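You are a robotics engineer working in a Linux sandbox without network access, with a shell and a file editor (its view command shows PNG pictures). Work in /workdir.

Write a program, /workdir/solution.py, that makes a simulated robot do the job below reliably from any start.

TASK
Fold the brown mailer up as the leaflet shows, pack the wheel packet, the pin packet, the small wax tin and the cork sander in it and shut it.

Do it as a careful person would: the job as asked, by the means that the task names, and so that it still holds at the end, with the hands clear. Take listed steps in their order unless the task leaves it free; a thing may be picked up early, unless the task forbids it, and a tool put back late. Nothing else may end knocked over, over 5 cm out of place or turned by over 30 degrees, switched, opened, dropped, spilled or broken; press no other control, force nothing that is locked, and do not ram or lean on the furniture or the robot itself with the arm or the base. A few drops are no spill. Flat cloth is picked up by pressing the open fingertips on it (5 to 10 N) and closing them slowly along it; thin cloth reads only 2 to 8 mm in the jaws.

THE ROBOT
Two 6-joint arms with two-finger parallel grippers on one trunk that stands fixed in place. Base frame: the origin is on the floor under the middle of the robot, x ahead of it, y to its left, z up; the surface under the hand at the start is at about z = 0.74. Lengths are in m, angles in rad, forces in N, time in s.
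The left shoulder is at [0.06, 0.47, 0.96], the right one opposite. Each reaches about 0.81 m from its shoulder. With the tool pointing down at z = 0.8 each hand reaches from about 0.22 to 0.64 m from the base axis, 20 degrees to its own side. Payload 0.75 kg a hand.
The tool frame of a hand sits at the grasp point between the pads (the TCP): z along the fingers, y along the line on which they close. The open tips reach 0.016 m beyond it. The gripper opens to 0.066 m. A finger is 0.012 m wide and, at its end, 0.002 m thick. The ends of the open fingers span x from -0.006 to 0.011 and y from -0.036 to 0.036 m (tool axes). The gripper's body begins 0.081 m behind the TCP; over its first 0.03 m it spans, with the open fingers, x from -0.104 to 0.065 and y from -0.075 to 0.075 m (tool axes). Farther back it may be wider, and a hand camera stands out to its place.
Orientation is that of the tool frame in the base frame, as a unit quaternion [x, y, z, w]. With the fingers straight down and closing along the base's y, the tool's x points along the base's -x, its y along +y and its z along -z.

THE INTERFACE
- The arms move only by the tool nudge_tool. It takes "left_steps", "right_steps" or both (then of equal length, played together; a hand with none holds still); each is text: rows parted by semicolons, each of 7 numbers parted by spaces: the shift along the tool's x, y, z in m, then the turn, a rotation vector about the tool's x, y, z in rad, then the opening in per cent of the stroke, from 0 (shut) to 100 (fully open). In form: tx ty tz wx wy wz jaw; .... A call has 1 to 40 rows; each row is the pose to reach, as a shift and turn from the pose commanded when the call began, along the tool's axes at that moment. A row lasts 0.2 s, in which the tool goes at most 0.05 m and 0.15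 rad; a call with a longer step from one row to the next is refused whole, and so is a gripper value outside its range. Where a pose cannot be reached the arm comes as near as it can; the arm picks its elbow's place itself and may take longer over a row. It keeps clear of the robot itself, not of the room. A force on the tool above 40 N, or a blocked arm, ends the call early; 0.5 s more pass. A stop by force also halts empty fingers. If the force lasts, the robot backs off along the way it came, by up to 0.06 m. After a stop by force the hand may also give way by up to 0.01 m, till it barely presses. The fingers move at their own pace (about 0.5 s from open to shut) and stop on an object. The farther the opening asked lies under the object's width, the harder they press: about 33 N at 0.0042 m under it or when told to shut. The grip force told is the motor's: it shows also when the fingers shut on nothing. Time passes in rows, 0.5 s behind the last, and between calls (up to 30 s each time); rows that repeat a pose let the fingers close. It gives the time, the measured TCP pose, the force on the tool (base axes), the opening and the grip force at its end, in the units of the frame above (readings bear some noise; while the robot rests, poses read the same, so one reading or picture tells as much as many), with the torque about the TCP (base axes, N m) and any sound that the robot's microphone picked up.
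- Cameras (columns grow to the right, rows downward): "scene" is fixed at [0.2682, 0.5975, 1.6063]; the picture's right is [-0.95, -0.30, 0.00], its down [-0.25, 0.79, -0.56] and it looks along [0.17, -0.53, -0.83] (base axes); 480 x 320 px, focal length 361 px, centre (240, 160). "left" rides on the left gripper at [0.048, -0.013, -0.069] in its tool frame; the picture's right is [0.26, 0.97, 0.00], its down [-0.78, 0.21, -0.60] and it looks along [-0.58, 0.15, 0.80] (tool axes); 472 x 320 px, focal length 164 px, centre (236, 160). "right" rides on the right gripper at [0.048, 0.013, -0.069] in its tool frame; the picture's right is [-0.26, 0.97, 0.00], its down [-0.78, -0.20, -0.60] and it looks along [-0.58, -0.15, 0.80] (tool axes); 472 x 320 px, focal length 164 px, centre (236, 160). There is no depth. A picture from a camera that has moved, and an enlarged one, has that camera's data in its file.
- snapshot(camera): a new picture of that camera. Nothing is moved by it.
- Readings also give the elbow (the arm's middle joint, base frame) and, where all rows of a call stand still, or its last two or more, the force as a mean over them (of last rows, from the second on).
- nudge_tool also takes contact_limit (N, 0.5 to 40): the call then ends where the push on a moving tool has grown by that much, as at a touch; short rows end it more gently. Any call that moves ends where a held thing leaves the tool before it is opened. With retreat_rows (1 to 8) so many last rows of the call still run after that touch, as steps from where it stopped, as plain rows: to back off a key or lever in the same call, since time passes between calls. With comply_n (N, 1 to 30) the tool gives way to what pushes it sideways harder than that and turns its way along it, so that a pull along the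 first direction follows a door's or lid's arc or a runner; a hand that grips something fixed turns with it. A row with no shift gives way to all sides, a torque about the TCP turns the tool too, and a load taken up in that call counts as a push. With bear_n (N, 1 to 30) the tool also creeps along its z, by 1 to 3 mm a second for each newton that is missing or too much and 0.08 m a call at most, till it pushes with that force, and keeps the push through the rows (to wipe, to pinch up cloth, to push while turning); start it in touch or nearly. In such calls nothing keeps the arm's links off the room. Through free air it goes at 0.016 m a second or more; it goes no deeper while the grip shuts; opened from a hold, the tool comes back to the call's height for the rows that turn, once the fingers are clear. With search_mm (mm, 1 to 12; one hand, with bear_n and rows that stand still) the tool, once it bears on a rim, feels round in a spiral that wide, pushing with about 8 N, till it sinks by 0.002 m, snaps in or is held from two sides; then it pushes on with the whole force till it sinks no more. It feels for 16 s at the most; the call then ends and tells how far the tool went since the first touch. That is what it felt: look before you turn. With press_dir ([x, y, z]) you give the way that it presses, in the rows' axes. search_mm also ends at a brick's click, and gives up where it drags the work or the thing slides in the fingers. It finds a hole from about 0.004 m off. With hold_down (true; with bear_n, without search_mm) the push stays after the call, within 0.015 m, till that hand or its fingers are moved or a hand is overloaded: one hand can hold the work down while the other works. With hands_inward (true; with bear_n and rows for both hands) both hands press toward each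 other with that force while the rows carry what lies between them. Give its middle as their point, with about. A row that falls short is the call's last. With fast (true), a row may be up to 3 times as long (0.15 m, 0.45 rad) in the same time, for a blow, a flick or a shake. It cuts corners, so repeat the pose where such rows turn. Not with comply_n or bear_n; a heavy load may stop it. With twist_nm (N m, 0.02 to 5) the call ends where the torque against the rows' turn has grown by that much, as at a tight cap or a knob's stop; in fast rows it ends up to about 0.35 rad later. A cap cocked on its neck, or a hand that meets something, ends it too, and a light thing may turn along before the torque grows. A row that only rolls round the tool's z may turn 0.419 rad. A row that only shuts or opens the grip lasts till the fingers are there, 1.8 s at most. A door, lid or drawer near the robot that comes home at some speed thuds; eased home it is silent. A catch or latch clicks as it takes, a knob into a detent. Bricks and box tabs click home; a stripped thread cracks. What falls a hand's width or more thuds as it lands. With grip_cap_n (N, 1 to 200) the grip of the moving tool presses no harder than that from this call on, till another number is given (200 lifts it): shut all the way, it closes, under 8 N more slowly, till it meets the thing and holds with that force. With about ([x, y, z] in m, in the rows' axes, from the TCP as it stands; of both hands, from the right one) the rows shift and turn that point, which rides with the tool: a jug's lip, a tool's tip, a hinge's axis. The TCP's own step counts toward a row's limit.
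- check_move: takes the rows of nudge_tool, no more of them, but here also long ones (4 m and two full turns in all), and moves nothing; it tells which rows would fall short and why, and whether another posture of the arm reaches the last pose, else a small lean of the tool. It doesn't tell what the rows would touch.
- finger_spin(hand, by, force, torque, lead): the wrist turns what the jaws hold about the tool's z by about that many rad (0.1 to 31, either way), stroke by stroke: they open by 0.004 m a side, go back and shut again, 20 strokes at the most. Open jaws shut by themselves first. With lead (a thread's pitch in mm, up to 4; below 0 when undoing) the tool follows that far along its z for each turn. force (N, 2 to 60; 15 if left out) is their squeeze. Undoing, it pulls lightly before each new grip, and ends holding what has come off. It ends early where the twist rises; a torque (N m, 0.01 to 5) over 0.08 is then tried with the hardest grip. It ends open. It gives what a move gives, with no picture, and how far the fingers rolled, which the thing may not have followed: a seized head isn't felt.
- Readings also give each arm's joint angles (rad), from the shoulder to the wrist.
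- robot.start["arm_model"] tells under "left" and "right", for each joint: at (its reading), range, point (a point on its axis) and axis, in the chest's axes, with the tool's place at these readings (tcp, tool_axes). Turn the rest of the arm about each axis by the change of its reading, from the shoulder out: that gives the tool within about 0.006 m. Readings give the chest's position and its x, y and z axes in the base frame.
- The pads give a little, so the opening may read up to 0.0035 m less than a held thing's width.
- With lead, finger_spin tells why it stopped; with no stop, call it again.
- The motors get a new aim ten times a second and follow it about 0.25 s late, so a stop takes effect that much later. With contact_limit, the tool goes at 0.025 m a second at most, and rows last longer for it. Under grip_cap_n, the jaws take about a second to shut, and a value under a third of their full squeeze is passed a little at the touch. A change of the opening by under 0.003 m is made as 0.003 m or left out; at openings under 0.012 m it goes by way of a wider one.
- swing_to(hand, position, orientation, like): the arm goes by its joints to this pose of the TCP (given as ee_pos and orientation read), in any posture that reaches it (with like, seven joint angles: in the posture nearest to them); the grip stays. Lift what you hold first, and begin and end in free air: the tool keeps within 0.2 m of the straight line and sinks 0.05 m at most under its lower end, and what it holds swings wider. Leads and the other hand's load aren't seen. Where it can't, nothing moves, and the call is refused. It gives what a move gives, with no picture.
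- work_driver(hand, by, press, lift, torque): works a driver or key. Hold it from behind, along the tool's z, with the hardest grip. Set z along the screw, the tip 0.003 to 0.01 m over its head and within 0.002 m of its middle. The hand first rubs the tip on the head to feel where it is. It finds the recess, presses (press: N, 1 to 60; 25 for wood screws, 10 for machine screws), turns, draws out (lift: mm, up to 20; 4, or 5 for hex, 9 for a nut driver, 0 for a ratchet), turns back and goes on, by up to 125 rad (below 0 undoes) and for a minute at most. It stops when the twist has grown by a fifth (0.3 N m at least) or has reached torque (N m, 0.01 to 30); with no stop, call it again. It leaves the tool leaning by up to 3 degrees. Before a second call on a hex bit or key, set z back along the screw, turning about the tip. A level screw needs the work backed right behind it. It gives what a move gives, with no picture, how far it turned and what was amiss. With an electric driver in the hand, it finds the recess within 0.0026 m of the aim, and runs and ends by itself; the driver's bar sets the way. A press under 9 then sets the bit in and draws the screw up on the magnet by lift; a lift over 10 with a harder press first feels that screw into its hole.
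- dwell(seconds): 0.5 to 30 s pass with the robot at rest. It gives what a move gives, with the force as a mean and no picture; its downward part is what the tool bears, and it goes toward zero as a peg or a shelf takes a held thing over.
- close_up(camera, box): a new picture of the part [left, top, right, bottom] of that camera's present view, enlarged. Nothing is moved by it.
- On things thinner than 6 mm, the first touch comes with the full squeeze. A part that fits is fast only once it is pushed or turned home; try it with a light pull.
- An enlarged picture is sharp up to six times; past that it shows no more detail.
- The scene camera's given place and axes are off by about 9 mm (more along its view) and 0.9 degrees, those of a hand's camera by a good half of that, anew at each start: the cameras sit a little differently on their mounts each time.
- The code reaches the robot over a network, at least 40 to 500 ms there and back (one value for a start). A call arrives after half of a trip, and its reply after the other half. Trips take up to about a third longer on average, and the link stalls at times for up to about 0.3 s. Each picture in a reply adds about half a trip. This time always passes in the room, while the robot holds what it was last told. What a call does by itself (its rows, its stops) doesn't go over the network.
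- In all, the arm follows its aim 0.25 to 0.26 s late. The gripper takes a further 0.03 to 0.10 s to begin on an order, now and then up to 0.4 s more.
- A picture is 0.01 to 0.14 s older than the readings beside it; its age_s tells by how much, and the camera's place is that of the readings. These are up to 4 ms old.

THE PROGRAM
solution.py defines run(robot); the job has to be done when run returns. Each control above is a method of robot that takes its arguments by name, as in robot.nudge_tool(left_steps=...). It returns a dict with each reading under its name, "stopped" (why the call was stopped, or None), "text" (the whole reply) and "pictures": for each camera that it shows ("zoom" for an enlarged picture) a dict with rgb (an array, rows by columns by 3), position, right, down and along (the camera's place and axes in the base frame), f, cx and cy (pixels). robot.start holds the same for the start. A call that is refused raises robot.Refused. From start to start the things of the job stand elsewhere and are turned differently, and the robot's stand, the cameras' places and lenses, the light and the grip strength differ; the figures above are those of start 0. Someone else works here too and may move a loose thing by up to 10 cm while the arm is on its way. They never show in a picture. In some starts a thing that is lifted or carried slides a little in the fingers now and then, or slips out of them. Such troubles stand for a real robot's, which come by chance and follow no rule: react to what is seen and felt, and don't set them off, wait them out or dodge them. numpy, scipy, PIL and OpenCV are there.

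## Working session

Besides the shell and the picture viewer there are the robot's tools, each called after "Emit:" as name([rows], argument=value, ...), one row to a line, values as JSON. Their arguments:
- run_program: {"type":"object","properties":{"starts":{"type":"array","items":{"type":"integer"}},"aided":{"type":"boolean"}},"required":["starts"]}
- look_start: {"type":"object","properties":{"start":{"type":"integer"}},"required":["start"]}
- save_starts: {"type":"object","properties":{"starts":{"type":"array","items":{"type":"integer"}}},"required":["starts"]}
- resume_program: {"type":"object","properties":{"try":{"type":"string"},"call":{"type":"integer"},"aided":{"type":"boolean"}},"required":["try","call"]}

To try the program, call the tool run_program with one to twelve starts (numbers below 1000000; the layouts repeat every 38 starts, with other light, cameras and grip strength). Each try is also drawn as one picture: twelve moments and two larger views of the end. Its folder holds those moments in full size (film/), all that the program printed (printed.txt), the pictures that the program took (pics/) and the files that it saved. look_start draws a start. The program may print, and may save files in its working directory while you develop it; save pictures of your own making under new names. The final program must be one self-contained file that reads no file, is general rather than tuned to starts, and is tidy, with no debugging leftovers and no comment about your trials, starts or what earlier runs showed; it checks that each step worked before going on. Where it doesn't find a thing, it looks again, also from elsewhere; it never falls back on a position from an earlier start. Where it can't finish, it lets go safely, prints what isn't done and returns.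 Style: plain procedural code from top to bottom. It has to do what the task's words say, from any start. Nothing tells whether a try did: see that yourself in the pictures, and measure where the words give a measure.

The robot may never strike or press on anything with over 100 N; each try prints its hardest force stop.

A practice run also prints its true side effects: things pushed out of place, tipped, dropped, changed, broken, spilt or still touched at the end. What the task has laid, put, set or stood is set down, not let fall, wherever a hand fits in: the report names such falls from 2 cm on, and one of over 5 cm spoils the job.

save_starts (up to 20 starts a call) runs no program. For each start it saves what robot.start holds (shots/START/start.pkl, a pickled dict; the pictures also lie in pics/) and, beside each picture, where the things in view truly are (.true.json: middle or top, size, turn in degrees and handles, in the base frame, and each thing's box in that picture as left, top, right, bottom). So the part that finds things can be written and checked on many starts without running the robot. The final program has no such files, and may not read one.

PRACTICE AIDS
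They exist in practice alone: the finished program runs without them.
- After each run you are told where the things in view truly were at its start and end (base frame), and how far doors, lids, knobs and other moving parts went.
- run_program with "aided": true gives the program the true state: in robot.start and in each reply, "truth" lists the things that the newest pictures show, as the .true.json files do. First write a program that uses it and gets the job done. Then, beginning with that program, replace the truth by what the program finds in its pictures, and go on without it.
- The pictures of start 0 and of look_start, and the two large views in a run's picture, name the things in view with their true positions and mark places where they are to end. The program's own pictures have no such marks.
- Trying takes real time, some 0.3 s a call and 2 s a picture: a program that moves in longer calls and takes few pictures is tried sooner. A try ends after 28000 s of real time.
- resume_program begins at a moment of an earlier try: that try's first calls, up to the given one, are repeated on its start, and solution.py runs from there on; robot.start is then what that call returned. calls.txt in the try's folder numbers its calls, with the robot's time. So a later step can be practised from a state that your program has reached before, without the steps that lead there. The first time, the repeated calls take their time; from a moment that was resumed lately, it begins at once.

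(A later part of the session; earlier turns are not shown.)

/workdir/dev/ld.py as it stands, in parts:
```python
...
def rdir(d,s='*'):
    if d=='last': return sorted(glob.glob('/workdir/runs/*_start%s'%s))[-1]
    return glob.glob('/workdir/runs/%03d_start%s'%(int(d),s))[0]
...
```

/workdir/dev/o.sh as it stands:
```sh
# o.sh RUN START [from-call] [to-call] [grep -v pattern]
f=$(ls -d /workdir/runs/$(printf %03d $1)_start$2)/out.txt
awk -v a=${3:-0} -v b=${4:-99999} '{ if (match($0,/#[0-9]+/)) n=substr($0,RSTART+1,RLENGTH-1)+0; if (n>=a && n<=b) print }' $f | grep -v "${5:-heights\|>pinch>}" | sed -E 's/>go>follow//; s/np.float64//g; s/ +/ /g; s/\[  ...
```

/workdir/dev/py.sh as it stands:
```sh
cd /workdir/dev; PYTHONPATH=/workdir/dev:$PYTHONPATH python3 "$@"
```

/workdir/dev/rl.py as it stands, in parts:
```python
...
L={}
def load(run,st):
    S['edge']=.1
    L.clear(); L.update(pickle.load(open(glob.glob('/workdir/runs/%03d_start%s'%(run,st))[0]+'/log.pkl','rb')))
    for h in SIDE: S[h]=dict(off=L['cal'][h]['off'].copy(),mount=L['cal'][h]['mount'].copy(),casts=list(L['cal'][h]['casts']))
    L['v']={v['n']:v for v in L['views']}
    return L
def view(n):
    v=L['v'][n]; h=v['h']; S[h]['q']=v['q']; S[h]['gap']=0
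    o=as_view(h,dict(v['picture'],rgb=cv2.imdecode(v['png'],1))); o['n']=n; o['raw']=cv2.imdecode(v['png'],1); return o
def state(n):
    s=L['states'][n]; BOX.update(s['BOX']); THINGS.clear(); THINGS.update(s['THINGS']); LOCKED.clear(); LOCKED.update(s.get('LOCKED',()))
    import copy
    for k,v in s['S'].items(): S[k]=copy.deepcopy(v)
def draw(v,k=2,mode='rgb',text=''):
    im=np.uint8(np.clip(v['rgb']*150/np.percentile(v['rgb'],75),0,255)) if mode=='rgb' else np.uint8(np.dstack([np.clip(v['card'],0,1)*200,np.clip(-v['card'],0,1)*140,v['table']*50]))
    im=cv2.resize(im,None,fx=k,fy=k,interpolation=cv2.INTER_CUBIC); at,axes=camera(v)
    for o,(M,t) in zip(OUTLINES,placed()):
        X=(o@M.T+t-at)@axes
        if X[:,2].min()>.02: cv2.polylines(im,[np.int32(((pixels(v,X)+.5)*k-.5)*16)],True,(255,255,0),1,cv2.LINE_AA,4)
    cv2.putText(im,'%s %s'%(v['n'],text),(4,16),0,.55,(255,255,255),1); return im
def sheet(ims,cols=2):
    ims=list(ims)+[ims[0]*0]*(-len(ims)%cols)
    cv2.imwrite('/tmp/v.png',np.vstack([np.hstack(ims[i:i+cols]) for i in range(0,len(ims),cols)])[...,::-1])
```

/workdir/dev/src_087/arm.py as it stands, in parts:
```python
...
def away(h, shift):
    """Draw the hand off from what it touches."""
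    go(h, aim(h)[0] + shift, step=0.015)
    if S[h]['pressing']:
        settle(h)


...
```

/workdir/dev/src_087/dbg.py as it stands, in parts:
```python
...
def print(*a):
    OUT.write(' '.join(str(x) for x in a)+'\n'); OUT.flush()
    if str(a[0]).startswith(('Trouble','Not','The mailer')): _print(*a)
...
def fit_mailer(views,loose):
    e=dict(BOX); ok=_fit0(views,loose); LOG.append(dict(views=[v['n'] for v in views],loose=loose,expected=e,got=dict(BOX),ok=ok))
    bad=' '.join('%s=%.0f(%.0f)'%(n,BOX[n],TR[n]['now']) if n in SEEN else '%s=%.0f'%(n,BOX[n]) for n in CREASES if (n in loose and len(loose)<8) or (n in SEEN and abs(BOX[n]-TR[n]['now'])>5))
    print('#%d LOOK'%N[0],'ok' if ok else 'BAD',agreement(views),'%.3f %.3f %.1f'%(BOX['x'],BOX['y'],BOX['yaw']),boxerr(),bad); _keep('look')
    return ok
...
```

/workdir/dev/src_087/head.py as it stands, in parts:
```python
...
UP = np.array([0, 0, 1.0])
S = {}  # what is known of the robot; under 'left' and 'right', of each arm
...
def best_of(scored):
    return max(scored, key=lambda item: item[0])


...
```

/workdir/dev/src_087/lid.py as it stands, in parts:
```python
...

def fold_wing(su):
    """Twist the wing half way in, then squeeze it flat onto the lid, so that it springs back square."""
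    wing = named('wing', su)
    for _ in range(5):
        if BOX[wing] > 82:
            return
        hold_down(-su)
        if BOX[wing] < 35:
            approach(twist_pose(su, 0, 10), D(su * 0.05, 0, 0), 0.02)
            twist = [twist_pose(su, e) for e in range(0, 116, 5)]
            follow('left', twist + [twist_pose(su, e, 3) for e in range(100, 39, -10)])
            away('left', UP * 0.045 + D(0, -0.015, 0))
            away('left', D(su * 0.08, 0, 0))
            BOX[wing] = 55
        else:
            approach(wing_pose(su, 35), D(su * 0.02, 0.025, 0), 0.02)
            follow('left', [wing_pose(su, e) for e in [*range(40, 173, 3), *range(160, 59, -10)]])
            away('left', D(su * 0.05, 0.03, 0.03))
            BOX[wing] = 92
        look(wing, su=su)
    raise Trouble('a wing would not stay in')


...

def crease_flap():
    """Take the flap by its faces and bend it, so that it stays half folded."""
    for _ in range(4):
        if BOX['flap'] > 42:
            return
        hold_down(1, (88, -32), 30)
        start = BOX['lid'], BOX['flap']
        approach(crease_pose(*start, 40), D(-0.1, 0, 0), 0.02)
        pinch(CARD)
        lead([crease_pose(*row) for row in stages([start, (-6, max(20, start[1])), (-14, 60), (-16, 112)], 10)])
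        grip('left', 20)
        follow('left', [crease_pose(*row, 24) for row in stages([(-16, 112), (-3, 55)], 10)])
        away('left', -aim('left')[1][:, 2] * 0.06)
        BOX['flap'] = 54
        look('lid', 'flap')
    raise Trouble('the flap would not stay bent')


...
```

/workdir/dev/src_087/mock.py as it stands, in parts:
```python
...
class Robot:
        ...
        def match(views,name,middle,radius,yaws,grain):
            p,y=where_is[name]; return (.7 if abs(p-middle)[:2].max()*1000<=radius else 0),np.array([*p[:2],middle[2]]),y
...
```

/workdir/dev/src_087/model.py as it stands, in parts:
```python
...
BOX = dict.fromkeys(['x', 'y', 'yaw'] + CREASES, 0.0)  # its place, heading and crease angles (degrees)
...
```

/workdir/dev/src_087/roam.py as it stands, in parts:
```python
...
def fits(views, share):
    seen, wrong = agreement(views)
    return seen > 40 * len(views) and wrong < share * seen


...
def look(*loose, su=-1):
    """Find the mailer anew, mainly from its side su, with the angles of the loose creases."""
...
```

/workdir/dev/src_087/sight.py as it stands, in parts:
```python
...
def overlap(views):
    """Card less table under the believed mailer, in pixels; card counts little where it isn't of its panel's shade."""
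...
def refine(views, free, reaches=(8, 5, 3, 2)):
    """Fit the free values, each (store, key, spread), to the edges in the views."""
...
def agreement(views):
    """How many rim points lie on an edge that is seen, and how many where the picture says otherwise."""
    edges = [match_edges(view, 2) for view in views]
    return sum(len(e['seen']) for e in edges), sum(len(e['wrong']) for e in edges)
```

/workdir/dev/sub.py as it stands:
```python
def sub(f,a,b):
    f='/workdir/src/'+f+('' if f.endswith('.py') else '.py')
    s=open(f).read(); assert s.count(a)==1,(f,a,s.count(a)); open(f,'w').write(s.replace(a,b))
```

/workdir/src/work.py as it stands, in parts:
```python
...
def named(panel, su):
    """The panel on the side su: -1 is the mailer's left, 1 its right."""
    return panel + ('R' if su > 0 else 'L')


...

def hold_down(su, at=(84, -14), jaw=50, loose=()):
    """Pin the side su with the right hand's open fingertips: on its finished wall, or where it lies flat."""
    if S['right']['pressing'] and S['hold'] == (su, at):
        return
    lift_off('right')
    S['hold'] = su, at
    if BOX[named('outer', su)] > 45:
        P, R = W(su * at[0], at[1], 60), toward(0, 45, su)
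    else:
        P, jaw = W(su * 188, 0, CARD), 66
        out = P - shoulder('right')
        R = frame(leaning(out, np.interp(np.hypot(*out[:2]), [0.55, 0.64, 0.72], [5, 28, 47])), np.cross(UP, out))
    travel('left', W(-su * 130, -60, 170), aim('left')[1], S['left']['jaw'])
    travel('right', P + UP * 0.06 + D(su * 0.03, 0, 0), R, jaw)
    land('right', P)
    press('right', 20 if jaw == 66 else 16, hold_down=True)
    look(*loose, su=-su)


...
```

Emit:
run_program(starts=[1015,14,25,8,12,16], aided=true)

```text
start 1015: the program ran to its end; ended at 1092 s after 574 calls; force stops 0; side effects: none; picture: runs/089_start1015/film.png
truly, at the start (base frame, m): brown mailer middle [0.351, 0.218, 0.741], turned -76.0 degrees; wheel packet middle [0.423, -0.056, 0.765], turned -6.0 degrees; brown mailer inside top [0.355, 0.219, 0.743], turned -76.0 degrees; pin packet middle [0.421, -0.128, 0.765], turned 7.0 degrees; small wax tin middle [0.329, -0.056, 0.765], turned -90.0 degrees; cork sander middle [0.329, -0.128, 0.765], turned -12.0 degrees; goods board middle [0.375, -0.09, 0.748], turned -90.0 degrees; brown mailer right inner wall middle [0.397, 0.037, 0.741], turned to 0.0 degrees (shut 90.0, open 0.0); brown mailer right wall top middle [0.389, 0.068, 0.741], turned to 0.0 degrees (shut 90.0, open 0.0); brown mailer right front ear middle [0.297, 0.086, 0.741], turned to -0.0 degrees (shut 90.0, open 0.0); brown mailer right outer wall middle [0.381, 0.099, 0.741], turned to -0.0 degrees (shut 90.0, open 0.0); brown mailer front wall middle [0.268, 0.197, 0.741], turned to 0.0 degrees (shut 90.0, open 0.0); brown mailer back wall middle [0.434, 0.239, 0.741], turned to -0.0 degrees (shut 90.0, open 0.0); brown mailer left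 outer wall middle [0.321, 0.337, 0.741], turned to -0.0 degrees (shut 90.0, open 0.0); brown mailer left front ear middle [0.241, 0.308, 0.741], turned to -0.0 degrees (shut 90.0, open 0.0); brown mailer left back ear middle [0.404, 0.35, 0.741], turned to 0.0 degrees (shut 90.0, open 0.0)
truly, at the end (base frame, m): brown mailer middle [0.386, 0.236, 0.741], turned 75.0 degrees; wheel packet middle [0.423, -0.056, 0.765], turned -6.0 degrees; brown mailer inside top [0.383, 0.237, 0.743], turned 75.0 degrees; pin packet middle [0.421, -0.128, 0.765], turned 7.0 degrees; small wax tin middle [0.329, -0.056, 0.765], turned -90.0 degrees; cork sander middle [0.329, -0.128, 0.765], turned -12.0 degrees; brown mailer right lid wing middle [0.357, 0.351, 0.855], turned to 1.3 degrees (shut 90.0, open 0.0); brown mailer right inner wall middle [0.431, 0.403, 0.791], turned to 1.2 degrees (shut 90.0, open 0.0); brown mailer right wall top middle [0.424, 0.377, 0.773], turned to 1.1 degrees (shut 90.0, open 0.0); brown mailer tuck flap middle [0.329, 0.251, 0.935], turned to -0.0 degrees (shut 90.0, open 0.0); brown mailer right back ear middle [0.379, 0.334, 0.77], turned to 82.7 degrees (shut 90.0, open 0.0); brown mailer right outer wall middle [0.417, 0.35, 0.757], turned to 31.2 degrees (shut 90.0, open 0.0); goods board middle [0.375, -0.09, 0.748], turned -90.0 degrees; brown mailer lid middle [0.33, 0.251, 0.854], turned to 0.3 degrees (shut 90.0, open 0.0); brown mailer right front ear middle [0.441, 0.317, 0.769], turned to 84.0 degrees (shut 90.0, open 0.0); brown mailer back wall middle [0.331, 0.251, 0.771], turned to 89.0 degrees (shut 90.0, open 0.0)
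truly, parts that move: brown mailer right inner wall turns from 90 (shut) to 0 (open) degrees: 0 at the start, -0.1 to 1.8 on the way, 1.2 at the end; brown mailer right wall top turns from 90 (shut) to 0 (open) degrees: 0 at the start, -0.5 to 1.1 on the way, 1.1 at the end; brown mailer right front ear turns from 90 (shut) to 0 (open) degrees: -0 at the start, -57.5 to 110.5 on the way, 84 at the end; brown mailer right outer wall turns from 90 (shut) to 0 (open) degrees: -0 at the start, -3.7 to 72 on the way, 31.2 at the end; brown mailer front wall turns from 90 (shut) to 0 (open) degrees: 0 at the start, 0 to 156.3 on the way, 89.9 at the end; brown mailer back wall turns from 90 (shut) to 0 (open) degrees: -0 at the start, -0.3 to 153.9 on the way, 89 at the end; brown mailer left outer wall turns from 90 (shut) to 0 (open) degrees: -0 at the start, -0 to 90.4 on the way, 89.5 at the end; brown mailer left front ear turns from 90 (shut) to 0 (open) degrees: -0 at the start, -56.5 to 148.3 on the way, 89.5 at the end
The mailer is folded, packed and shut.

start 14: the program ran to its end; ended at 1118 s after 599 calls; force stops 0; side effects: none; picture: runs/089_start14/film.png
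truly, at the start (base frame, m): brown mailer middle [0.351, 0.218, 0.741], turned -63.0 degrees; wheel packet middle [0.473, -0.106, 0.765], turned -6.0 degrees; brown mailer inside top [0.355, 0.22, 0.743], turned -63.0 degrees; pin packet middle [0.471, -0.178, 0.765], turned 7.0 degrees; small wax tin middle [0.379, -0.106, 0.765], turned -90.0 degrees; cork sander middle [0.379, -0.178, 0.765], turned -12.0 degrees; goods board middle [0.425, -0.14, 0.748], turned -90.0 degrees; brown mailer back wall middle [0.427, 0.257, 0.741], turned to -0.0 degrees (shut 90.0, open 0.0); brown mailer front wall middle [0.275, 0.18, 0.741], turned to 0.0 degrees (shut 90.0, open 0.0); brown mailer right outer wall middle [0.406, 0.109, 0.741], turned to -0.0 degrees (shut 90.0, open 0.0); brown mailer right back ear middle [0.478, 0.154, 0.741], turned to 0.0 degrees (shut 90.0, open 0.0); brown mailer right front ear middle [0.328, 0.078, 0.741], turned to -0.0 degrees (shut 90.0, open 0.0); brown mailer left outer wall middle [0.296, 0.328, 0.741], turned to -0.0 degrees (shut 90.0, open 0.0); brown mailer right wall top middle [0.421, 0.08, 0.741], turned to 0.0 degrees (shut 90.0, open 0.0); brown mailer left back ear middle [0.374, 0.359, 0.741], turned to 0.0 degrees (shut 90.0, open 0.0); brown mailer left front ear middle [0.224, 0.283, 0.741], turned to -0.0 degrees (shut 90.0, open 0.0)
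truly, at the end (base frame, m): brown mailer middle [0.386, 0.242, 0.741], turned 76.0 degrees; wheel packet middle [0.473, -0.106, 0.765], turned -6.0 degrees; brown mailer inside top [0.382, 0.243, 0.743], turned 76.0 degrees; pin packet middle [0.471, -0.178, 0.765], turned 7.0 degrees; small wax tin middle [0.379, -0.106, 0.765], turned -90.0 degrees; cork sander middle [0.379, -0.178, 0.765], turned -12.0 degrees; brown mailer right lid wing middle [0.353, 0.357, 0.855], turned to 0.2 degrees (shut 90.0, open 0.0); brown mailer right inner wall middle [0.429, 0.413, 0.784], turned to 1.1 degrees (shut 90.0, open 0.0); goods board middle [0.425, -0.14, 0.748], turned -90.0 degrees; brown mailer right wall top middle [0.422, 0.386, 0.769], turned to 1.0 degrees (shut 90.0, open 0.0); brown mailer tuck flap middle [0.326, 0.257, 0.935], turned to -0.0 degrees (shut 90.0, open 0.0); brown mailer right back ear middle [0.377, 0.341, 0.77], turned to 81.7 degrees (shut 90.0, open 0.0); brown mailer right outer wall middle [0.415, 0.358, 0.755], turned to 26.6 degrees (shut 90.0, open 0.0); brown mailer lid middle [0.328, 0.257, 0.854], turned to -0.1 degrees (shut 90.0, open 0.0); brown mailer right front ear middle [0.44, 0.325, 0.769], turned to 82.5 degrees (shut 90.0, open 0.0); brown mailer back wall middle [0.33, 0.256, 0.771], turned to 88.5 degrees (shut 90.0, open 0.0)
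truly, parts that move: brown mailer back wall turns from 90 (shut) to 0 (open) degrees: -0 at the start, -0 to 153.8 on the way, 88.5 at the end; brown mailer front wall turns from 90 (shut) to 0 (open) degrees: 0 at the start, -1.4 to 155.8 on the way, 89.6 at the end; brown mailer right outer wall turns from 90 (shut) to 0 (open) degrees: -0 at the start, -1.5 to 26.6 on the way, 26.6 at the end; brown mailer right back ear turns from 90 (shut) to 0 (open) degrees: 0 at the start, -22 to 157.3 on the way, 81.7 at the end; brown mailer right front ear turns from 90 (shut) to 0 (open) degrees: -0 at the start, -55.9 to 120.5 on the way, 82.5 at the end; brown mailer left outer wall turns from 90 (shut) to 0 (open) degrees: -0 at the start, -0 to 90.4 on the way, 89.5 at the end; brown mailer right wall top turns from 90 (shut) to 0 (open) degrees: 0 at the start, -0.4 to 1 on the way, 1 at the end; brown mailer left back ear turns from 90 (shut) to 0 (open) degrees: 0 at the start, -54.1 to 145.2 on the way, 89.5 at the end
The mailer is folded, packed and shut.

start 25: the program ran to its end; ended at 1250 s after 528 calls; force stops 0; side effects: none; picture: runs/089_start25/film.png
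truly, at the start (base frame, m): brown mailer middle [0.348, 0.163, 0.741], turned -100.0 degrees; wheel packet middle [0.423, -0.106, 0.765], turned -6.0 degrees; brown mailer inside top [0.351, 0.163, 0.743], turned -100.0 degrees; pin packet middle [0.421, -0.178, 0.765], turned 7.0 degrees; small wax tin middle [0.329, -0.106, 0.765], turned -90.0 degrees; cork sander middle [0.329, -0.178, 0.765], turned -12.0 degrees; brown mailer front wall middle [0.264, 0.178, 0.741], turned to 0.0 degrees (shut 90.0, open 0.0); brown mailer right inner wall middle [0.315, -0.02, 0.741], turned to 0.0 degrees (shut 90.0, open 0.0); goods board middle [0.375, -0.14, 0.748], turned -90.0 degrees; brown mailer right outer wall middle [0.326, 0.043, 0.741], turned to -0.0 degrees (shut 90.0, open 0.0); brown mailer right front ear middle [0.245, 0.065, 0.741], turned to -0.0 degrees (shut 90.0, open 0.0); brown mailer back wall middle [0.432, 0.149, 0.741], turned to -0.0 degrees (shut 90.0, open 0.0); brown mailer right wall top middle [0.321, 0.011, 0.741], turned to 0.0 degrees (shut 90.0, open 0.0); brown mailer left outer wall middle [0.369, 0.284, 0.741], turned to -0.0 degrees (shut 90.0, open 0.0); brown mailer left front ear middle [0.285, 0.291, 0.741], turned to -0.0 degrees (shut 90.0, open 0.0); brown mailer right back ear middle [0.41, 0.036, 0.741], turned to 0.0 degrees (shut 90.0, open 0.0)
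truly, at the end (base frame, m): brown mailer middle [0.389, 0.241, 0.741], turned 74.0 degrees; wheel packet middle [0.423, -0.106, 0.765], turned -6.0 degrees; brown mailer inside top [0.385, 0.242, 0.743], turned 74.0 degrees; pin packet middle [0.421, -0.178, 0.765], turned 7.0 degrees; small wax tin middle [0.329, -0.106, 0.765], turned -90.0 degrees; cork sander middle [0.329, -0.178, 0.765], turned -12.0 degrees; brown mailer right lid wing middle [0.361, 0.356, 0.855], turned to 0.1 degrees (shut 90.0, open 0.0); brown mailer right inner wall middle [0.436, 0.41, 0.784], turned to 1.3 degrees (shut 90.0, open 0.0); goods board middle [0.375, -0.14, 0.748], turned -90.0 degrees; brown mailer right wall top middle [0.429, 0.384, 0.769], turned to 1.2 degrees (shut 90.0, open 0.0); brown mailer tuck flap middle [0.332, 0.257, 0.935], turned to -0.0 degrees (shut 90.0, open 0.0); brown mailer right back ear middle [0.383, 0.338, 0.769], turned to 84.7 degrees (shut 90.0, open 0.0); brown mailer right outer wall middle [0.421, 0.356, 0.755], turned to 26.5 degrees (shut 90.0, open 0.0); brown mailer lid middle [0.333, 0.256, 0.854], turned to -0.0 degrees (shut 90.0, open 0.0); brown mailer right front ear middle [0.445, 0.322, 0.769], turned to 82.2 degrees (shut 90.0, open 0.0); brown mailer back wall middle [0.334, 0.256, 0.771], turned to 89.3 degrees (shut 90.0, open 0.0)
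truly, parts that move: brown mailer front wall turns from 90 (shut) to 0 (open) degrees: 0 at the start, -0.3 to 156.1 on the way, 89.5 at the end; brown mailer right inner wall turns from 90 (shut) to 0 (open) degrees: 0 at the start, 0 to 1.3 on the way, 1.3 at the end; brown mailer right outer wall turns from 90 (shut) to 0 (open) degrees: -0 at the start, -2.3 to 26.5 on the way, 26.5 at the end; brown mailer right front ear turns from 90 (shut) to 0 (open) degrees: -0 at the start, -57 to 118.3 on the way, 82.2 at the end; brown mailer back wall turns from 90 (shut) to 0 (open) degrees: -0 at the start, -0 to 154 on the way, 89.3 at the end; brown mailer right wall top turns from 90 (shut) to 0 (open) degrees: 0 at the start, -0.5 to 1.2 on the way, 1.2 at the end; brown mailer left outer wall turns from 90 (shut) to 0 (open) degrees: -0 at the start, -0 to 90.4 on the way, 89.5 at the end; brown mailer left front ear turns from 90 (shut) to 0 (open) degrees: -0 at the start, -56.1 to 147 on the way, 89.5 at the end
The mailer is folded, packed and shut.

start 8: the program ran to its end; ended at 1255 s after 613 calls; force stops 0; side effects: none; picture: runs/089_start8/film.png
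truly, at the start (base frame, m): brown mailer middle [0.44, 0.244, 0.741], turned -92.0 degrees; wheel packet middle [0.411, -0.087, 0.765], turned 116.0 degrees; brown mailer inside top [0.444, 0.243, 0.743], turned -92.0 degrees; pin packet middle [0.473, -0.051, 0.765], turned 129.0 degrees; small wax tin middle [0.46, -0.167, 0.765], turned 32.0 degrees; cork sander middle [0.521, -0.129, 0.765], turned 110.0 degrees; brown mailer right front ear middle [0.352, 0.131, 0.741], turned to -0.0 degrees (shut 90.0, open 0.0); brown mailer front wall middle [0.355, 0.246, 0.741], turned to 0.0 degrees (shut 90.0, open 0.0); goods board middle [0.465, -0.11, 0.748], turned 32.0 degrees; brown mailer right outer wall middle [0.436, 0.121, 0.741], turned to -0.0 degrees (shut 90.0, open 0.0); brown mailer right wall top middle [0.435, 0.089, 0.741], turned to 0.0 degrees (shut 90.0, open 0.0); brown mailer right inner wall middle [0.434, 0.057, 0.741], turned to 0.0 degrees (shut 90.0, open 0.0); brown mailer left front ear middle [0.359, 0.361, 0.741], turned to -0.0 degrees (shut 90.0, open 0.0); brown mailer right back ear middle [0.521, 0.126, 0.741], turned to 0.0 degrees (shut 90.0, open 0.0); brown mailer back wall middle [0.525, 0.241, 0.741], turned to -0.0 degrees (shut 90.0, open 0.0); brown mailer left outer wall middle [0.444, 0.366, 0.741], turned to -0.0 degrees (shut 90.0, open 0.0)
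truly, at the end (base frame, m): brown mailer middle [0.395, 0.239, 0.741], turned 75.0 degrees; wheel packet middle [0.411, -0.087, 0.765], turned 116.0 degrees; brown mailer inside top [0.391, 0.24, 0.743], turned 75.0 degrees; pin packet middle [0.473, -0.051, 0.765], turned 129.0 degrees; small wax tin middle [0.46, -0.167, 0.765], turned 32.0 degrees; cork sander middle [0.521, -0.129, 0.765], turned 110.0 degrees; brown mailer right lid wing middle [0.365, 0.354, 0.855], turned to 0.9 degrees (shut 90.0, open 0.0); brown mailer right inner wall middle [0.44, 0.407, 0.79], turned to 1.1 degrees (shut 90.0, open 0.0); brown mailer right wall top middle [0.433, 0.381, 0.773], turned to 1.1 degrees (shut 90.0, open 0.0); brown mailer tuck flap middle [0.337, 0.255, 0.935], turned to -0.0 degrees (shut 90.0, open 0.0); brown mailer right back ear middle [0.388, 0.338, 0.77], turned to 83.0 degrees (shut 90.0, open 0.0); brown mailer right outer wall middle [0.425, 0.354, 0.756], turned to 30.4 degrees (shut 90.0, open 0.0); goods board middle [0.465, -0.11, 0.748], turned 32.0 degrees; brown mailer lid middle [0.338, 0.255, 0.854], turned to 0.2 degrees (shut 90.0, open 0.0); brown mailer right front ear middle [0.45, 0.321, 0.769], turned to 83.6 degrees (shut 90.0, open 0.0); brown mailer back wall middle [0.34, 0.254, 0.771], turned to 88.9 degrees (shut 90.0, open 0.0)
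truly, parts that move: brown mailer right front ear turns from 90 (shut) to 0 (open) degrees: -0 at the start, -55.2 to 120.2 on the way, 83.6 at the end; brown mailer front wall turns from 90 (shut) to 0 (open) degrees: 0 at the start, 0 to 155.5 on the way, 89.7 at the end; brown mailer right outer wall turns from 90 (shut) to 0 (open) degrees: -0 at the start, -2.9 to 30.4 on the way, 30.4 at the end; brown mailer right wall top turns from 90 (shut) to 0 (open) degrees: 0 at the start, -0.4 to 1.1 on the way, 1.1 at the end; brown mailer right inner wall turns from 90 (shut) to 0 (open) degrees: 0 at the start, -0.1 to 1.5 on the way, 1.1 at the end; brown mailer left front ear turns from 90 (shut) to 0 (open) degrees: -0 at the start, -55.7 to 147.5 on the way, 89.5 at the end; brown mailer right back ear turns from 90 (shut) to 0 (open) degrees: 0 at the start, -23.8 to 156.4 on the way, 83 at the end; brown mailer back wall turns from 90 (shut) to 0 (open) degrees: -0 at the start, -0.2 to 154.2 on the way, 88.9 at the end
The mailer is folded, packed and shut.

start 12: the program ran to its end; ended at 1018 s after 536 calls; force stops 0; side effects: none; picture: runs/089_start12/film.png
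truly, at the start (base frame, m): brown mailer middle [0.334, 0.33, 0.741], turned -108.0 degrees; wheel packet middle [0.386, -0.112, 0.765], turned -132.0 degrees; brown mailer inside top [0.338, 0.329, 0.743], turned -108.0 degrees; pin packet middle [0.329, -0.067, 0.765], turned -119.0 degrees; small wax tin middle [0.442, -0.036, 0.765], turned 144.0 degrees; cork sander middle [0.384, 0.007, 0.765], turned -138.0 degrees; goods board middle [0.387, -0.053, 0.748], turned 144.0 degrees; brown mailer back wall middle [0.415, 0.304, 0.741], turned to -0.0 degrees (shut 90.0, open 0.0); brown mailer right outer wall middle [0.296, 0.214, 0.741], turned to -0.0 degrees (shut 90.0, open 0.0); brown mailer front wall middle [0.253, 0.357, 0.741], turned to 0.0 degrees (shut 90.0, open 0.0); brown mailer right back ear middle [0.378, 0.195, 0.741], turned to 0.0 degrees (shut 90.0, open 0.0); brown mailer right wall top middle [0.286, 0.183, 0.741], turned to 0.0 degrees (shut 90.0, open 0.0); brown mailer right front ear middle [0.218, 0.247, 0.741], turned to -0.0 degrees (shut 90.0, open 0.0); brown mailer left outer wall middle [0.372, 0.447, 0.741], turned to -0.0 degrees (shut 90.0, open 0.0); brown mailer right inner wall middle [0.276, 0.153, 0.741], turned to 0.0 degrees (shut 90.0, open 0.0); brown mailer left back ear middle [0.449, 0.413, 0.741], turned to 0.0 degrees (shut 90.0, open 0.0)
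truly, at the end (base frame, m): brown mailer middle [0.391, 0.24, 0.741], turned 75.0 degrees; wheel packet middle [0.386, -0.112, 0.765], turned -132.0 degrees; brown mailer inside top [0.387, 0.241, 0.743], turned 75.0 degrees; pin packet middle [0.329, -0.067, 0.765], turned -119.0 degrees; small wax tin middle [0.442, -0.036, 0.765], turned 144.0 degrees; cork sander middle [0.384, 0.007, 0.765], turned -138.0 degrees; brown mailer right lid wing middle [0.36, 0.355, 0.855], turned to 1.1 degrees (shut 90.0, open 0.0); brown mailer right inner wall middle [0.435, 0.408, 0.79], turned to 1.2 degrees (shut 90.0, open 0.0); brown mailer right wall top middle [0.428, 0.382, 0.773], turned to 1.3 degrees (shut 90.0, open 0.0); brown mailer tuck flap middle [0.332, 0.255, 0.935], turned to -0.0 degrees (shut 90.0, open 0.0); brown mailer right back ear middle [0.383, 0.339, 0.77], turned to 82.0 degrees (shut 90.0, open 0.0); brown mailer right outer wall middle [0.421, 0.355, 0.756], turned to 30.2 degrees (shut 90.0, open 0.0); brown mailer lid middle [0.334, 0.255, 0.854], turned to 0.1 degrees (shut 90.0, open 0.0); brown mailer right front ear middle [0.445, 0.322, 0.769], turned to 83.6 degrees (shut 90.0, open 0.0); goods board middle [0.387, -0.053, 0.748], turned 144.0 degrees; brown mailer back wall middle [0.335, 0.255, 0.771], turned to 88.8 degrees (shut 90.0, open 0.0)
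truly, parts that move: brown mailer back wall turns from 90 (shut) to 0 (open) degrees: -0 at the start, -0 to 153.9 on the way, 88.8 at the end; brown mailer right outer wall turns from 90 (shut) to 0 (open) degrees: -0 at the start, -4.2 to 30.2 on the way, 30.2 at the end; brown mailer front wall turns from 90 (shut) to 0 (open) degrees: 0 at the start, 0 to 155.9 on the way, 89.7 at the end; brown mailer right back ear turns from 90 (shut) to 0 (open) degrees: 0 at the start, -22.4 to 156.8 on the way, 82 at the end; brown mailer right wall top turns from 90 (shut) to 0 (open) degrees: 0 at the start, -0.5 to 1.3 on the way, 1.3 at the end; brown mailer right front ear turns from 90 (shut) to 0 (open) degrees: -0 at the start, -56.5 to 119.3 on the way, 83.6 at the end; brown mailer left outer wall turns from 90 (shut) to 0 (open) degrees: -0 at the start, -0.2 to 90.4 on the way, 89.5 at the end; brown mailer right inner wall turns from 90 (shut) to 0 (open) degrees: 0 at the start, 0 to 2 on the way, 1.2 at the end
The mailer is folded, packed and shut.

start 16: the program ran to its end; ended at 1077 s after 548 calls; force stops 0; side effects: none; picture: runs/089_start16/film.png
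truly, at the start (base frame, m): brown mailer middle [0.341, 0.218, 0.741], turned -107.0 degrees; wheel packet middle [0.399, -0.135, 0.765], turned 178.0 degrees; brown mailer inside top [0.345, 0.217, 0.743], turned -107.0 degrees; pin packet middle [0.396, -0.063, 0.765], turned -169.0 degrees; small wax tin middle [0.493, -0.129, 0.765], turned 94.0 degrees; cork sander middle [0.488, -0.057, 0.765], turned 172.0 degrees; goods board middle [0.445, -0.098, 0.748], turned 94.0 degrees; brown mailer back wall middle [0.423, 0.193, 0.741], turned to -0.0 degrees (shut 90.0, open 0.0); brown mailer front wall middle [0.26, 0.242, 0.741], turned to 0.0 degrees (shut 90.0, open 0.0); brown mailer right inner wall middle [0.288, 0.039, 0.741], turned to 0.0 degrees (shut 90.0, open 0.0); brown mailer right outer wall middle [0.306, 0.1, 0.741], turned to -0.0 degrees (shut 90.0, open 0.0); brown mailer right back ear middle [0.389, 0.084, 0.741], turned to 0.0 degrees (shut 90.0, open 0.0); brown mailer left outer wall middle [0.376, 0.335, 0.741], turned to -0.0 degrees (shut 90.0, open 0.0); brown mailer left back ear middle [0.455, 0.304, 0.741], turned to 0.0 degrees (shut 90.0, open 0.0); brown mailer lid middle [0.504, 0.169, 0.741], turned to -0.0 degrees (shut 90.0, open 0.0); brown mailer right wall top middle [0.297, 0.069, 0.741], turned to 0.0 degrees (shut 90.0, open 0.0)
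truly, at the end (base frame, m): brown mailer middle [0.394, 0.24, 0.741], turned 75.0 degrees; wheel packet middle [0.399, -0.135, 0.765], turned 178.0 degrees; brown mailer inside top [0.39, 0.242, 0.743], turned 75.0 degrees; pin packet middle [0.396, -0.063, 0.765], turned -169.0 degrees; small wax tin middle [0.493, -0.129, 0.765], turned 94.0 degrees; cork sander middle [0.488, -0.057, 0.765], turned 172.0 degrees; brown mailer right lid wing middle [0.365, 0.355, 0.855], turned to 0.9 degrees (shut 90.0, open 0.0); brown mailer right inner wall middle [0.439, 0.407, 0.791], turned to 0.9 degrees (shut 90.0, open 0.0); brown mailer right wall top middle [0.432, 0.381, 0.773], turned to 1.1 degrees (shut 90.0, open 0.0); brown mailer tuck flap middle [0.336, 0.256, 0.935], turned to -0.0 degrees (shut 90.0, open 0.0); brown mailer right back ear middle [0.387, 0.339, 0.77], turned to 82.3 degrees (shut 90.0, open 0.0); brown mailer right outer wall middle [0.425, 0.355, 0.757], turned to 31.2 degrees (shut 90.0, open 0.0); goods board middle [0.445, -0.098, 0.748], turned 94.0 degrees; brown mailer lid middle [0.337, 0.256, 0.854], turned to 0.2 degrees (shut 90.0, open 0.0); brown mailer right front ear middle [0.449, 0.321, 0.769], turned to 84.3 degrees (shut 90.0, open 0.0); brown mailer back wall middle [0.339, 0.256, 0.771], turned to 88.8 degrees (shut 90.0, open 0.0)
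truly, parts that move: brown mailer back wall turns from 90 (shut) to 0 (open) degrees: -0 at the start, -0 to 154.1 on the way, 88.8 at the end; brown mailer front wall turns from 90 (shut) to 0 (open) degrees: 0 at the start, 0 to 155.5 on the way, 90 at the end; brown mailer right inner wall turns from 90 (shut) to 0 (open) degrees: 0 at the start, 0 to 1.6 on the way, 0.9 at the end; brown mailer right outer wall turns from 90 (shut) to 0 (open) degrees: -0 at the start, -3.1 to 31.2 on the way, 31.2 at the end; brown mailer right back ear turns from 90 (shut) to 0 (open) degrees: 0 at the start, -23.1 to 155.5 on the way, 82.3 at the end; brown mailer left outer wall turns from 90 (shut) to 0 (open) degrees: -0 at the start, -0 to 90.4 on the way, 89.5 at the end; brown mailer left back ear turns from 90 (shut) to 0 (open) degrees: 0 at the start, -54.8 to 147.4 on the way, 89.5 at the end; brown mailer lid turns from 90 (shut) to 0 (open) degrees: -0 at the start, -0.2 to 0.3 on the way, 0.2 at the end
The mailer is folded, packed and shut.
```

```bash
cd /workdir && for s in 1015 14 25 8 12 16; do echo "== $s"; awk '/STEP/{p=($3=="fold_ears")} p' runs/089_start$s/out.txt | grep -E "LOOK|follow.*earF|Trouble|left the tool" | sed -E 's/ +/ /g; s/.*LOOK (ok|BAD) (\([0-9, ]+\)).*t0/L \1/; s/.*follow l .*t[0-9]+ /  f /; s/(top|inner|outer)[LR]=[-0-9()]+//g; s/(front|back)=[-0-9()]+//g' | tr '\n' ';' | sed -E 's/ +/ /g'; echo; done; W=150 dev/o.sh 89 1015 528 574 | grep -E "LOOK|STEP|lead"
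```

```text
== 1015
L ok earFL=0(0) earBL=7;L ok earFL=0(0) earBL=80; f earFL=148 ; f earFL=85 ;L ok earFL=82 earBL=80(80);L ok earFR=-29 earBR=-22;L ok earFR=-29 earBR=82; f earFR=110 ; f earFR=83 ;L ok earFR=82 earBR=82 ;
== 14
L ok earFL=3(2) earBL=8;L ok earFL=3 earBL=81; f earFL=146 ; f earFL=81 ;L ok earFL=80 earBL=82;#541 LOOK ok (879, 15) 0.392 0.241 -284.9 | box 3 6 2 y1 t1 earFR=-29 earBR=-22 ;L ok earFR=-28 earBR=81 ; f earFR=120 ; f earFR=79 ;L ok earFR=79 earBR=82 ;
== 25
L ok earFL=1(0) earBL=7;L ok earFL=1(0) earBL=80; f earFL=147 ; f earFL=82 ;L ok earFL=82 earBL=81;L ok earFR=-29 earBR=-22;L ok earFR=-29 earBR=84; f earFR=118 ; f earFR=82 ;L ok earFR=81 earBR=84 ;
== 8
L ok earBR=50(-24) earFL=2 earBL=7;L ok earBR=50(-24) earFL=2(2) earBL=81; f earFL=148 ; f earFL=82 ;L ok earBR=50(-24) earFL=82 earBL=82;L ok earFR=-28 earBR=-24;L ok earFR=-28 earBR=82; f earFR=120 ; f earFR=81 ;L ok earFR=81 earBR=82;
== 12
L ok earBR=-17(-22) earFL=2 earBL=7;L ok earFL=2 earBL=81; f earFL=148 ; f earFL=81 ;L ok earFL=80 earBL=81;L ok earFR=-28 earBR=-22;L ok earFR=-28 earBR=82; f earFR=119 ; f earFR=82 ;L ok earFR=82 earBR=82 ;
== 16
L ok earFL=1(0) earBL=7;L ok earFL=1(0) earBL=81; f earFL=151 ; f earFL=84 ;L ok earFL=83 earBL=81;#488 LOOK BAD (619, 28) 0.389 0.237 -285.0 | box 1 -3 2 y-1 t1 earFR=-30 earBR=-23 ;#491 LOOK ok (943, 46) 0.389 0.237 -285.0 | box 1 -3 2 y-1 t1 earFR=-29 earBR=-23 ;L ok earFR=-28 earBR=81 ; f earFR=120 ; f earFR=85 ;L ok earFR=84 earBR=81 ;
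#530 LOOK ok (786, 13) 0.389 0.241 -284.9 | box -2 2 -0 y-0 t0 earFR=-29 earBR=82
#543 LOOK ok (830, 21) 0.385 0.237 -283.5 | box -3 2 -0 y-0 t0 earFR=82 earBR=82 topL=90(95)
#543 STEP start_side 1 (0.39, 0.24, 75)
#552 LOOK ok (849, 32) 0.384 0.237 -283.6 | box -3 3 -0 y-0 t0 
 #559 lead>follow l [112.6 -59. 132.5] F-2,4,5 g2.9 | box 75 1 96 y8 t75 earFR=88 outerR=72 
 #560 lead>follow l [-28.6 -58.4 48.4] F6,6,6 g2.9 | box -0 0 4 y-1 t2 earFR=84 
 #561 lead>follow l [-30.6 -57.8 47.8] F-6,-7,-2 g2.5 | box -4 2 3 y-0 t1 
#570 LOOK ok (880, 41) 0.390 0.238 -284.9 | box -3 3 -0 y-0 t0 outerR=34(31)
```

```bash
cd /workdir && cat > /tmp/s.py <<'E'
from sub import sub
sub('work','''    for _ in range(8):
        if min(BOX[back], BOX[front]) > 72:
            return
        hold_down(-su, loose=(back, front))
''','''    BOX[back] = BOX[front] = 0  # an ear that is still out may show only its edge, so it is out till it is seen in
    for _ in range(9):
        hold_down(-su, loose=(back, front))
''')
sub('work','''            away('left', UP * 0.07)
        look(back, front, su=su)  # an ear that is still out may show only its edge, so it is out till it is seen in
''','''            away('left', UP * 0.07)
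        else:
            return
        look(back, front, su=su)
''')
sub('lid','''        if BOX[wing] > 82:
            return
        hold_down(-su)
''','''        hold_down(-su, loose=[wing])
        if BOX[wing] > 82:
            return
''')
sub('lid','''        if BOX['flap'] > 42:
            return
        hold_down(1, (88, -32), 30)
''','''        hold_down(1, (88, -32), 30, ['flap'])
        if BOX['flap'] > 42:
            return
''')
E
dev/py.sh /tmp/s.py && cat > /tmp/e5.py <<'E'
from rl import *
import os,re
from multiprocessing import Pool
def one(d):
    run,st=re.match(r'.*/(\d+)_start(\d+)',d).groups()
    out=[]
    try: load(int(run),st)
    except Exception as e: return out
    for f in L['fits']:
        k=f['views'][-1]; ch=L['v'][k]['chain']
        if not f['ok'] or k not in L['states'] or 'hold_down' not in ch or ch[0] not in('fold_wing','crease_flap','fold_ears'): continue
        state(k); vs=[view(i) for i in f['views']]
        su=-S['hold'][0]
        loose={'fold_wing':[named('wing',su)],'crease_flap':['flap'],'fold_ears':[named('earB',su),named('earF',su)]}[ch[0]]
        res=[]
        for e in (0,95):
            if e and ch[0]=='fold_ears': continue
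            BOX.update(f['expected']); BOX.update({n:e for n in loose})
            ok=fit_mailer(vs,loose); res.append((bool(ok),[round(BOX[n]) for n in loose]))
        out.append((run,st,k,len(vs),loose,[round(f['got'][n]) for n in loose],res))
    return out
ds=sorted(d for d in glob.glob('/workdir/runs/*') if os.path.exists(d+'/log.pkl') and int(d.split('/')[-1][:3])>=80)
with Pool(2) as p: R=sum(p.map(one,ds,1),[])
print(len(R))
for r in R:
    if any(not ok or np.abs(np.subtract(a,r[5])).max()>7 for ok,a in r[6]): print(r)
E
time dev/py.sh /tmp/e5.py
```

```text
160
('080', '12', 1059, 2, ['flap'], [-2], [(True, [5]), (True, [9])])
('080', '15', 1074, 2, ['flap'], [-1], [(True, [6]), (True, [12])])
('080', '8', 1031, 2, ['flap'], [-2], [(True, [6]), (True, [4])])
('081', '23', 1210, 2, ['flap'], [-1], [(True, [-66]), (False, [32])])
('081', '35', 580, 2, ['earBR', 'earFR'], [-27, -35], [(False, [-27, -36])])
('084', '27', 1082, 2, ['flap'], [-2], [(True, [5]), (True, [7])])
('084', '29', 503, 3, ['earBR', 'earFR'], [-24, 61], [(False, [120, 60])])
real	2m52.407s
user	5m32.764s
sys	0m1.041s
```

```bash
cd /workdir && cat > /tmp/e6.py <<'E'
from rl import *
ims=[]
for run,st,k,loose in((81,23,1210,['flap']),(84,29,503,['earBR','earFR'])):
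    load(run,st); f=[f for f in L['fits'] if f['views'][-1]==k][-1]; state(k); vs=[view(i) for i in f['views']]
    BOX.update(f['got'])
    for n in loose:
        a0=BOX[n]; sc=[]
        for a in range(-66,130,12): BOX[n]=a; sc.append(overlap(vs))
        BOX[n]=a0; print(n,a0,np.round(np.array(sc)-max(sc)).astype(int))
    for v in vs[-2:]: ims+=[draw(v,1.5),draw(v,1.5,'card')]
sheet(ims[:2]+ims[2:4]+ims[4:6],2)
E
sed -i 's/k=2,mode/k=2,mode/' dev/rl.py; dev/py.sh /tmp/e6.py; W=170 dev/o.sh 84 29 485 530 | grep -E "LOOK|STEP|Trouble"
```

```text
flap -0.5104107212784085 [    0   -61  -153  -286  -363  -380  -364  -358  -323  -375  -632  -992 -1037 -1028 -1069 -1083 -1049]
earBR -24.43783253413835 [-671 -581 -418 -235 -331 -592 -679 -634 -626 -572 -496 -436 -414 -465 -288 -120    0]
earFR 60.93512227115615 [-885 -596 -340 -214 -445 -527 -388 -326 -253  -94    0  -18 -115 -224 -317 -395 -418]
#497 LOOK BAD (629, 45) 0.388 0.239 -284.6 | box 3 2 4 y-0 t2 earFR=-27 earBR=-25 topL=90(95)
#500 LOOK BAD (869, 140) 0.387 0.237 -284.7 | box 3 2 3 y-0 t2 earFR=-28 earBR=74 topL=90(95)
#500 LOOK BAD (859, 142) 0.387 0.237 -284.7 | box 3 2 3 y-0 t2 topL=90(95)
#500 LOOK BAD (869, 140) 0.387 0.237 -284.7 | box 3 2 3 y-0 t2 earFR=-28 earBR=74 topL=90(95)
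#503 LOOK ok (1058, 149) 0.387 0.237 -284.7 | box 3 2 3 y1 t2 earFR=61 earBR=-24 topL=90(95)
#525 LOOK ok (716, 19) 0.384 0.234 -285.4 | box 2 1 1 y0 t0 earFR=81 earBR=81 topL=90(95)
#525 STEP start_side 1 (0.39, 0.24, 75)
```

View /tmp/v.png

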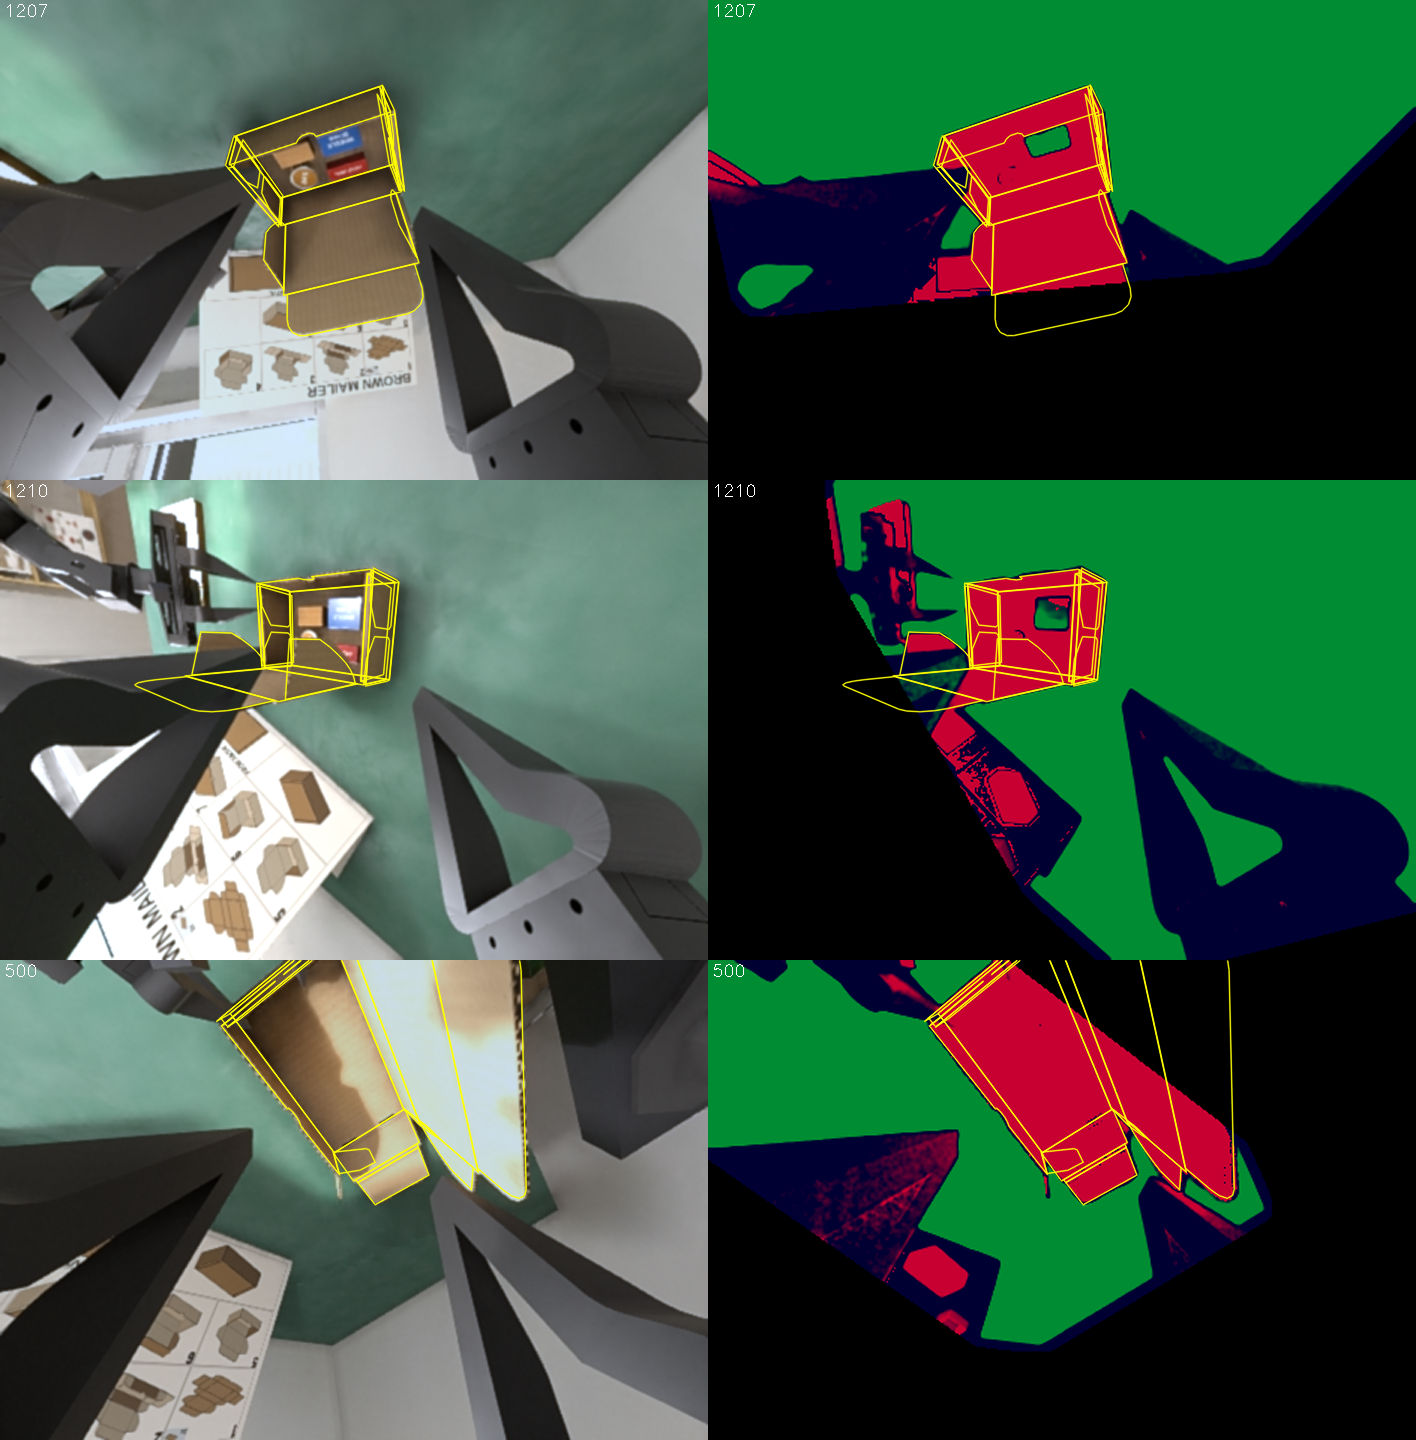

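```bash
cd /workdir && cat > /tmp/s.py <<'E'
from sub import sub
sub('lid','''        hold_down(1, (88, -32), 30, ['flap'])
        if BOX['flap'] > 42:
            return
''','''        if BOX['flap'] > 42:
            return
        hold_down(1, (88, -32), 30)
''')
sub('work','''    BOX[back] = BOX[front] = 0  # an ear that is still out may show only its edge, so it is out till it is seen in
''','''    for ear in (back, front):  # one that is still out may show only its edge, so it is out till it is seen in
        BOX[ear] = min(BOX[ear], 0)
''')
sub('roam','''def cast_about(views):''','''def confirm(views, name, expected):
    """Keep an unexpected angle only if more rim shows there, for a shadow or a drawing can pass for a panel."""
    found = np.subtract(*agreement(views)), BOX[name]
    BOX[name] = expected
    refine(views, [(BOX, name, 10)])
    BOX[name] = best_of([(np.subtract(*agreement(views)), BOX[name]), found])[1]


def cast_about(views):''')
sub('roam','''    return fits(views, 0.15) and''','''    for name in loose:
        if abs(BOX[name] - expected[name]) > 20:
            confirm(views, name, expected[name])
    return fits(views, 0.15) and''')
E
dev/py.sh /tmp/s.py && grep -n -A3 "def best_of" src/*.py && cat > /tmp/e7.py <<'E'
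from rl import *
import os,re
from multiprocessing import Pool
def one(d):
    run,st=re.match(r'.*/(\d+)_start(\d+)',d).groups()
    out=[]
    try: load(int(run),st)
    except Exception as e: return out
    G=fit_mailer.__globals__; c0=confirm; pre=None
    for f in L['fits']:
        k=f['views'][-1]; loose=list(f['loose']); e=dict(f['expected'])
        if not loose or k not in L['states']: continue
        ears=len(loose)==2 and loose[0].startswith('earB') and loose[1].startswith('earF')
        if ears:
            if int(run)!=89 and (e[loose[0]]==85 or e[loose[1]]==86) and pre: e.update({n:pre[n] for n in loose})
            elif 'hold_down' in L['v'][k]['chain']: e.update({n:min(0,e[n]) for n in loose}); pre=f['got']
        if not ears and not any(abs(f['got'][n]-e[n])>18 for n in loose): continue
        state(k); vs=[view(i) for i in f['views']]; BOX.update(e)
        tr={n:t['now'] for i in f['views'] for n,t in L['v'][i]['truth'].items() if 'now' in t}
        ev=[]
        def c(views,name,ex):
            a=BOX[name]; s1=np.subtract(*agreement(views)); BOX[name]=ex; refine(views,[(BOX,name,10)]); b=BOX[name]; s2=np.subtract(*agreement(views)); BOX[name]=a
            c0(views,name,ex); ev.append((name,round(ex),round(a),round(b),int(s1-s2),tr.get(name)))
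        G['confirm']=c; ok=fit_mailer(vs,loose); G['confirm']=c0
        out.append((run,st,k,len(vs),len(loose),bool(f['ok']),bool(ok),ev))
    return out
ds=sorted(d for d in glob.glob('/workdir/runs/*') if os.path.exists(d+'/log.pkl') and int(d.split('/')[-1][:3])>=79)
with Pool(2) as p: R=sum(p.map(one,ds,1),[])
pickle.dump(R,open('/tmp/e7.pkl','wb')); print(len(R))
E
time dev/py.sh /tmp/e7.py
```

```text
src/head.py:52:def best_of(scored):
src/head.py-53-    return max(scored, key=lambda item: item[0])
src/head.py-54-
src/head.py-55-
Still running in the background as job /tmp/bash_jobs.1000/9001acd4d335 (pid 17172).
```

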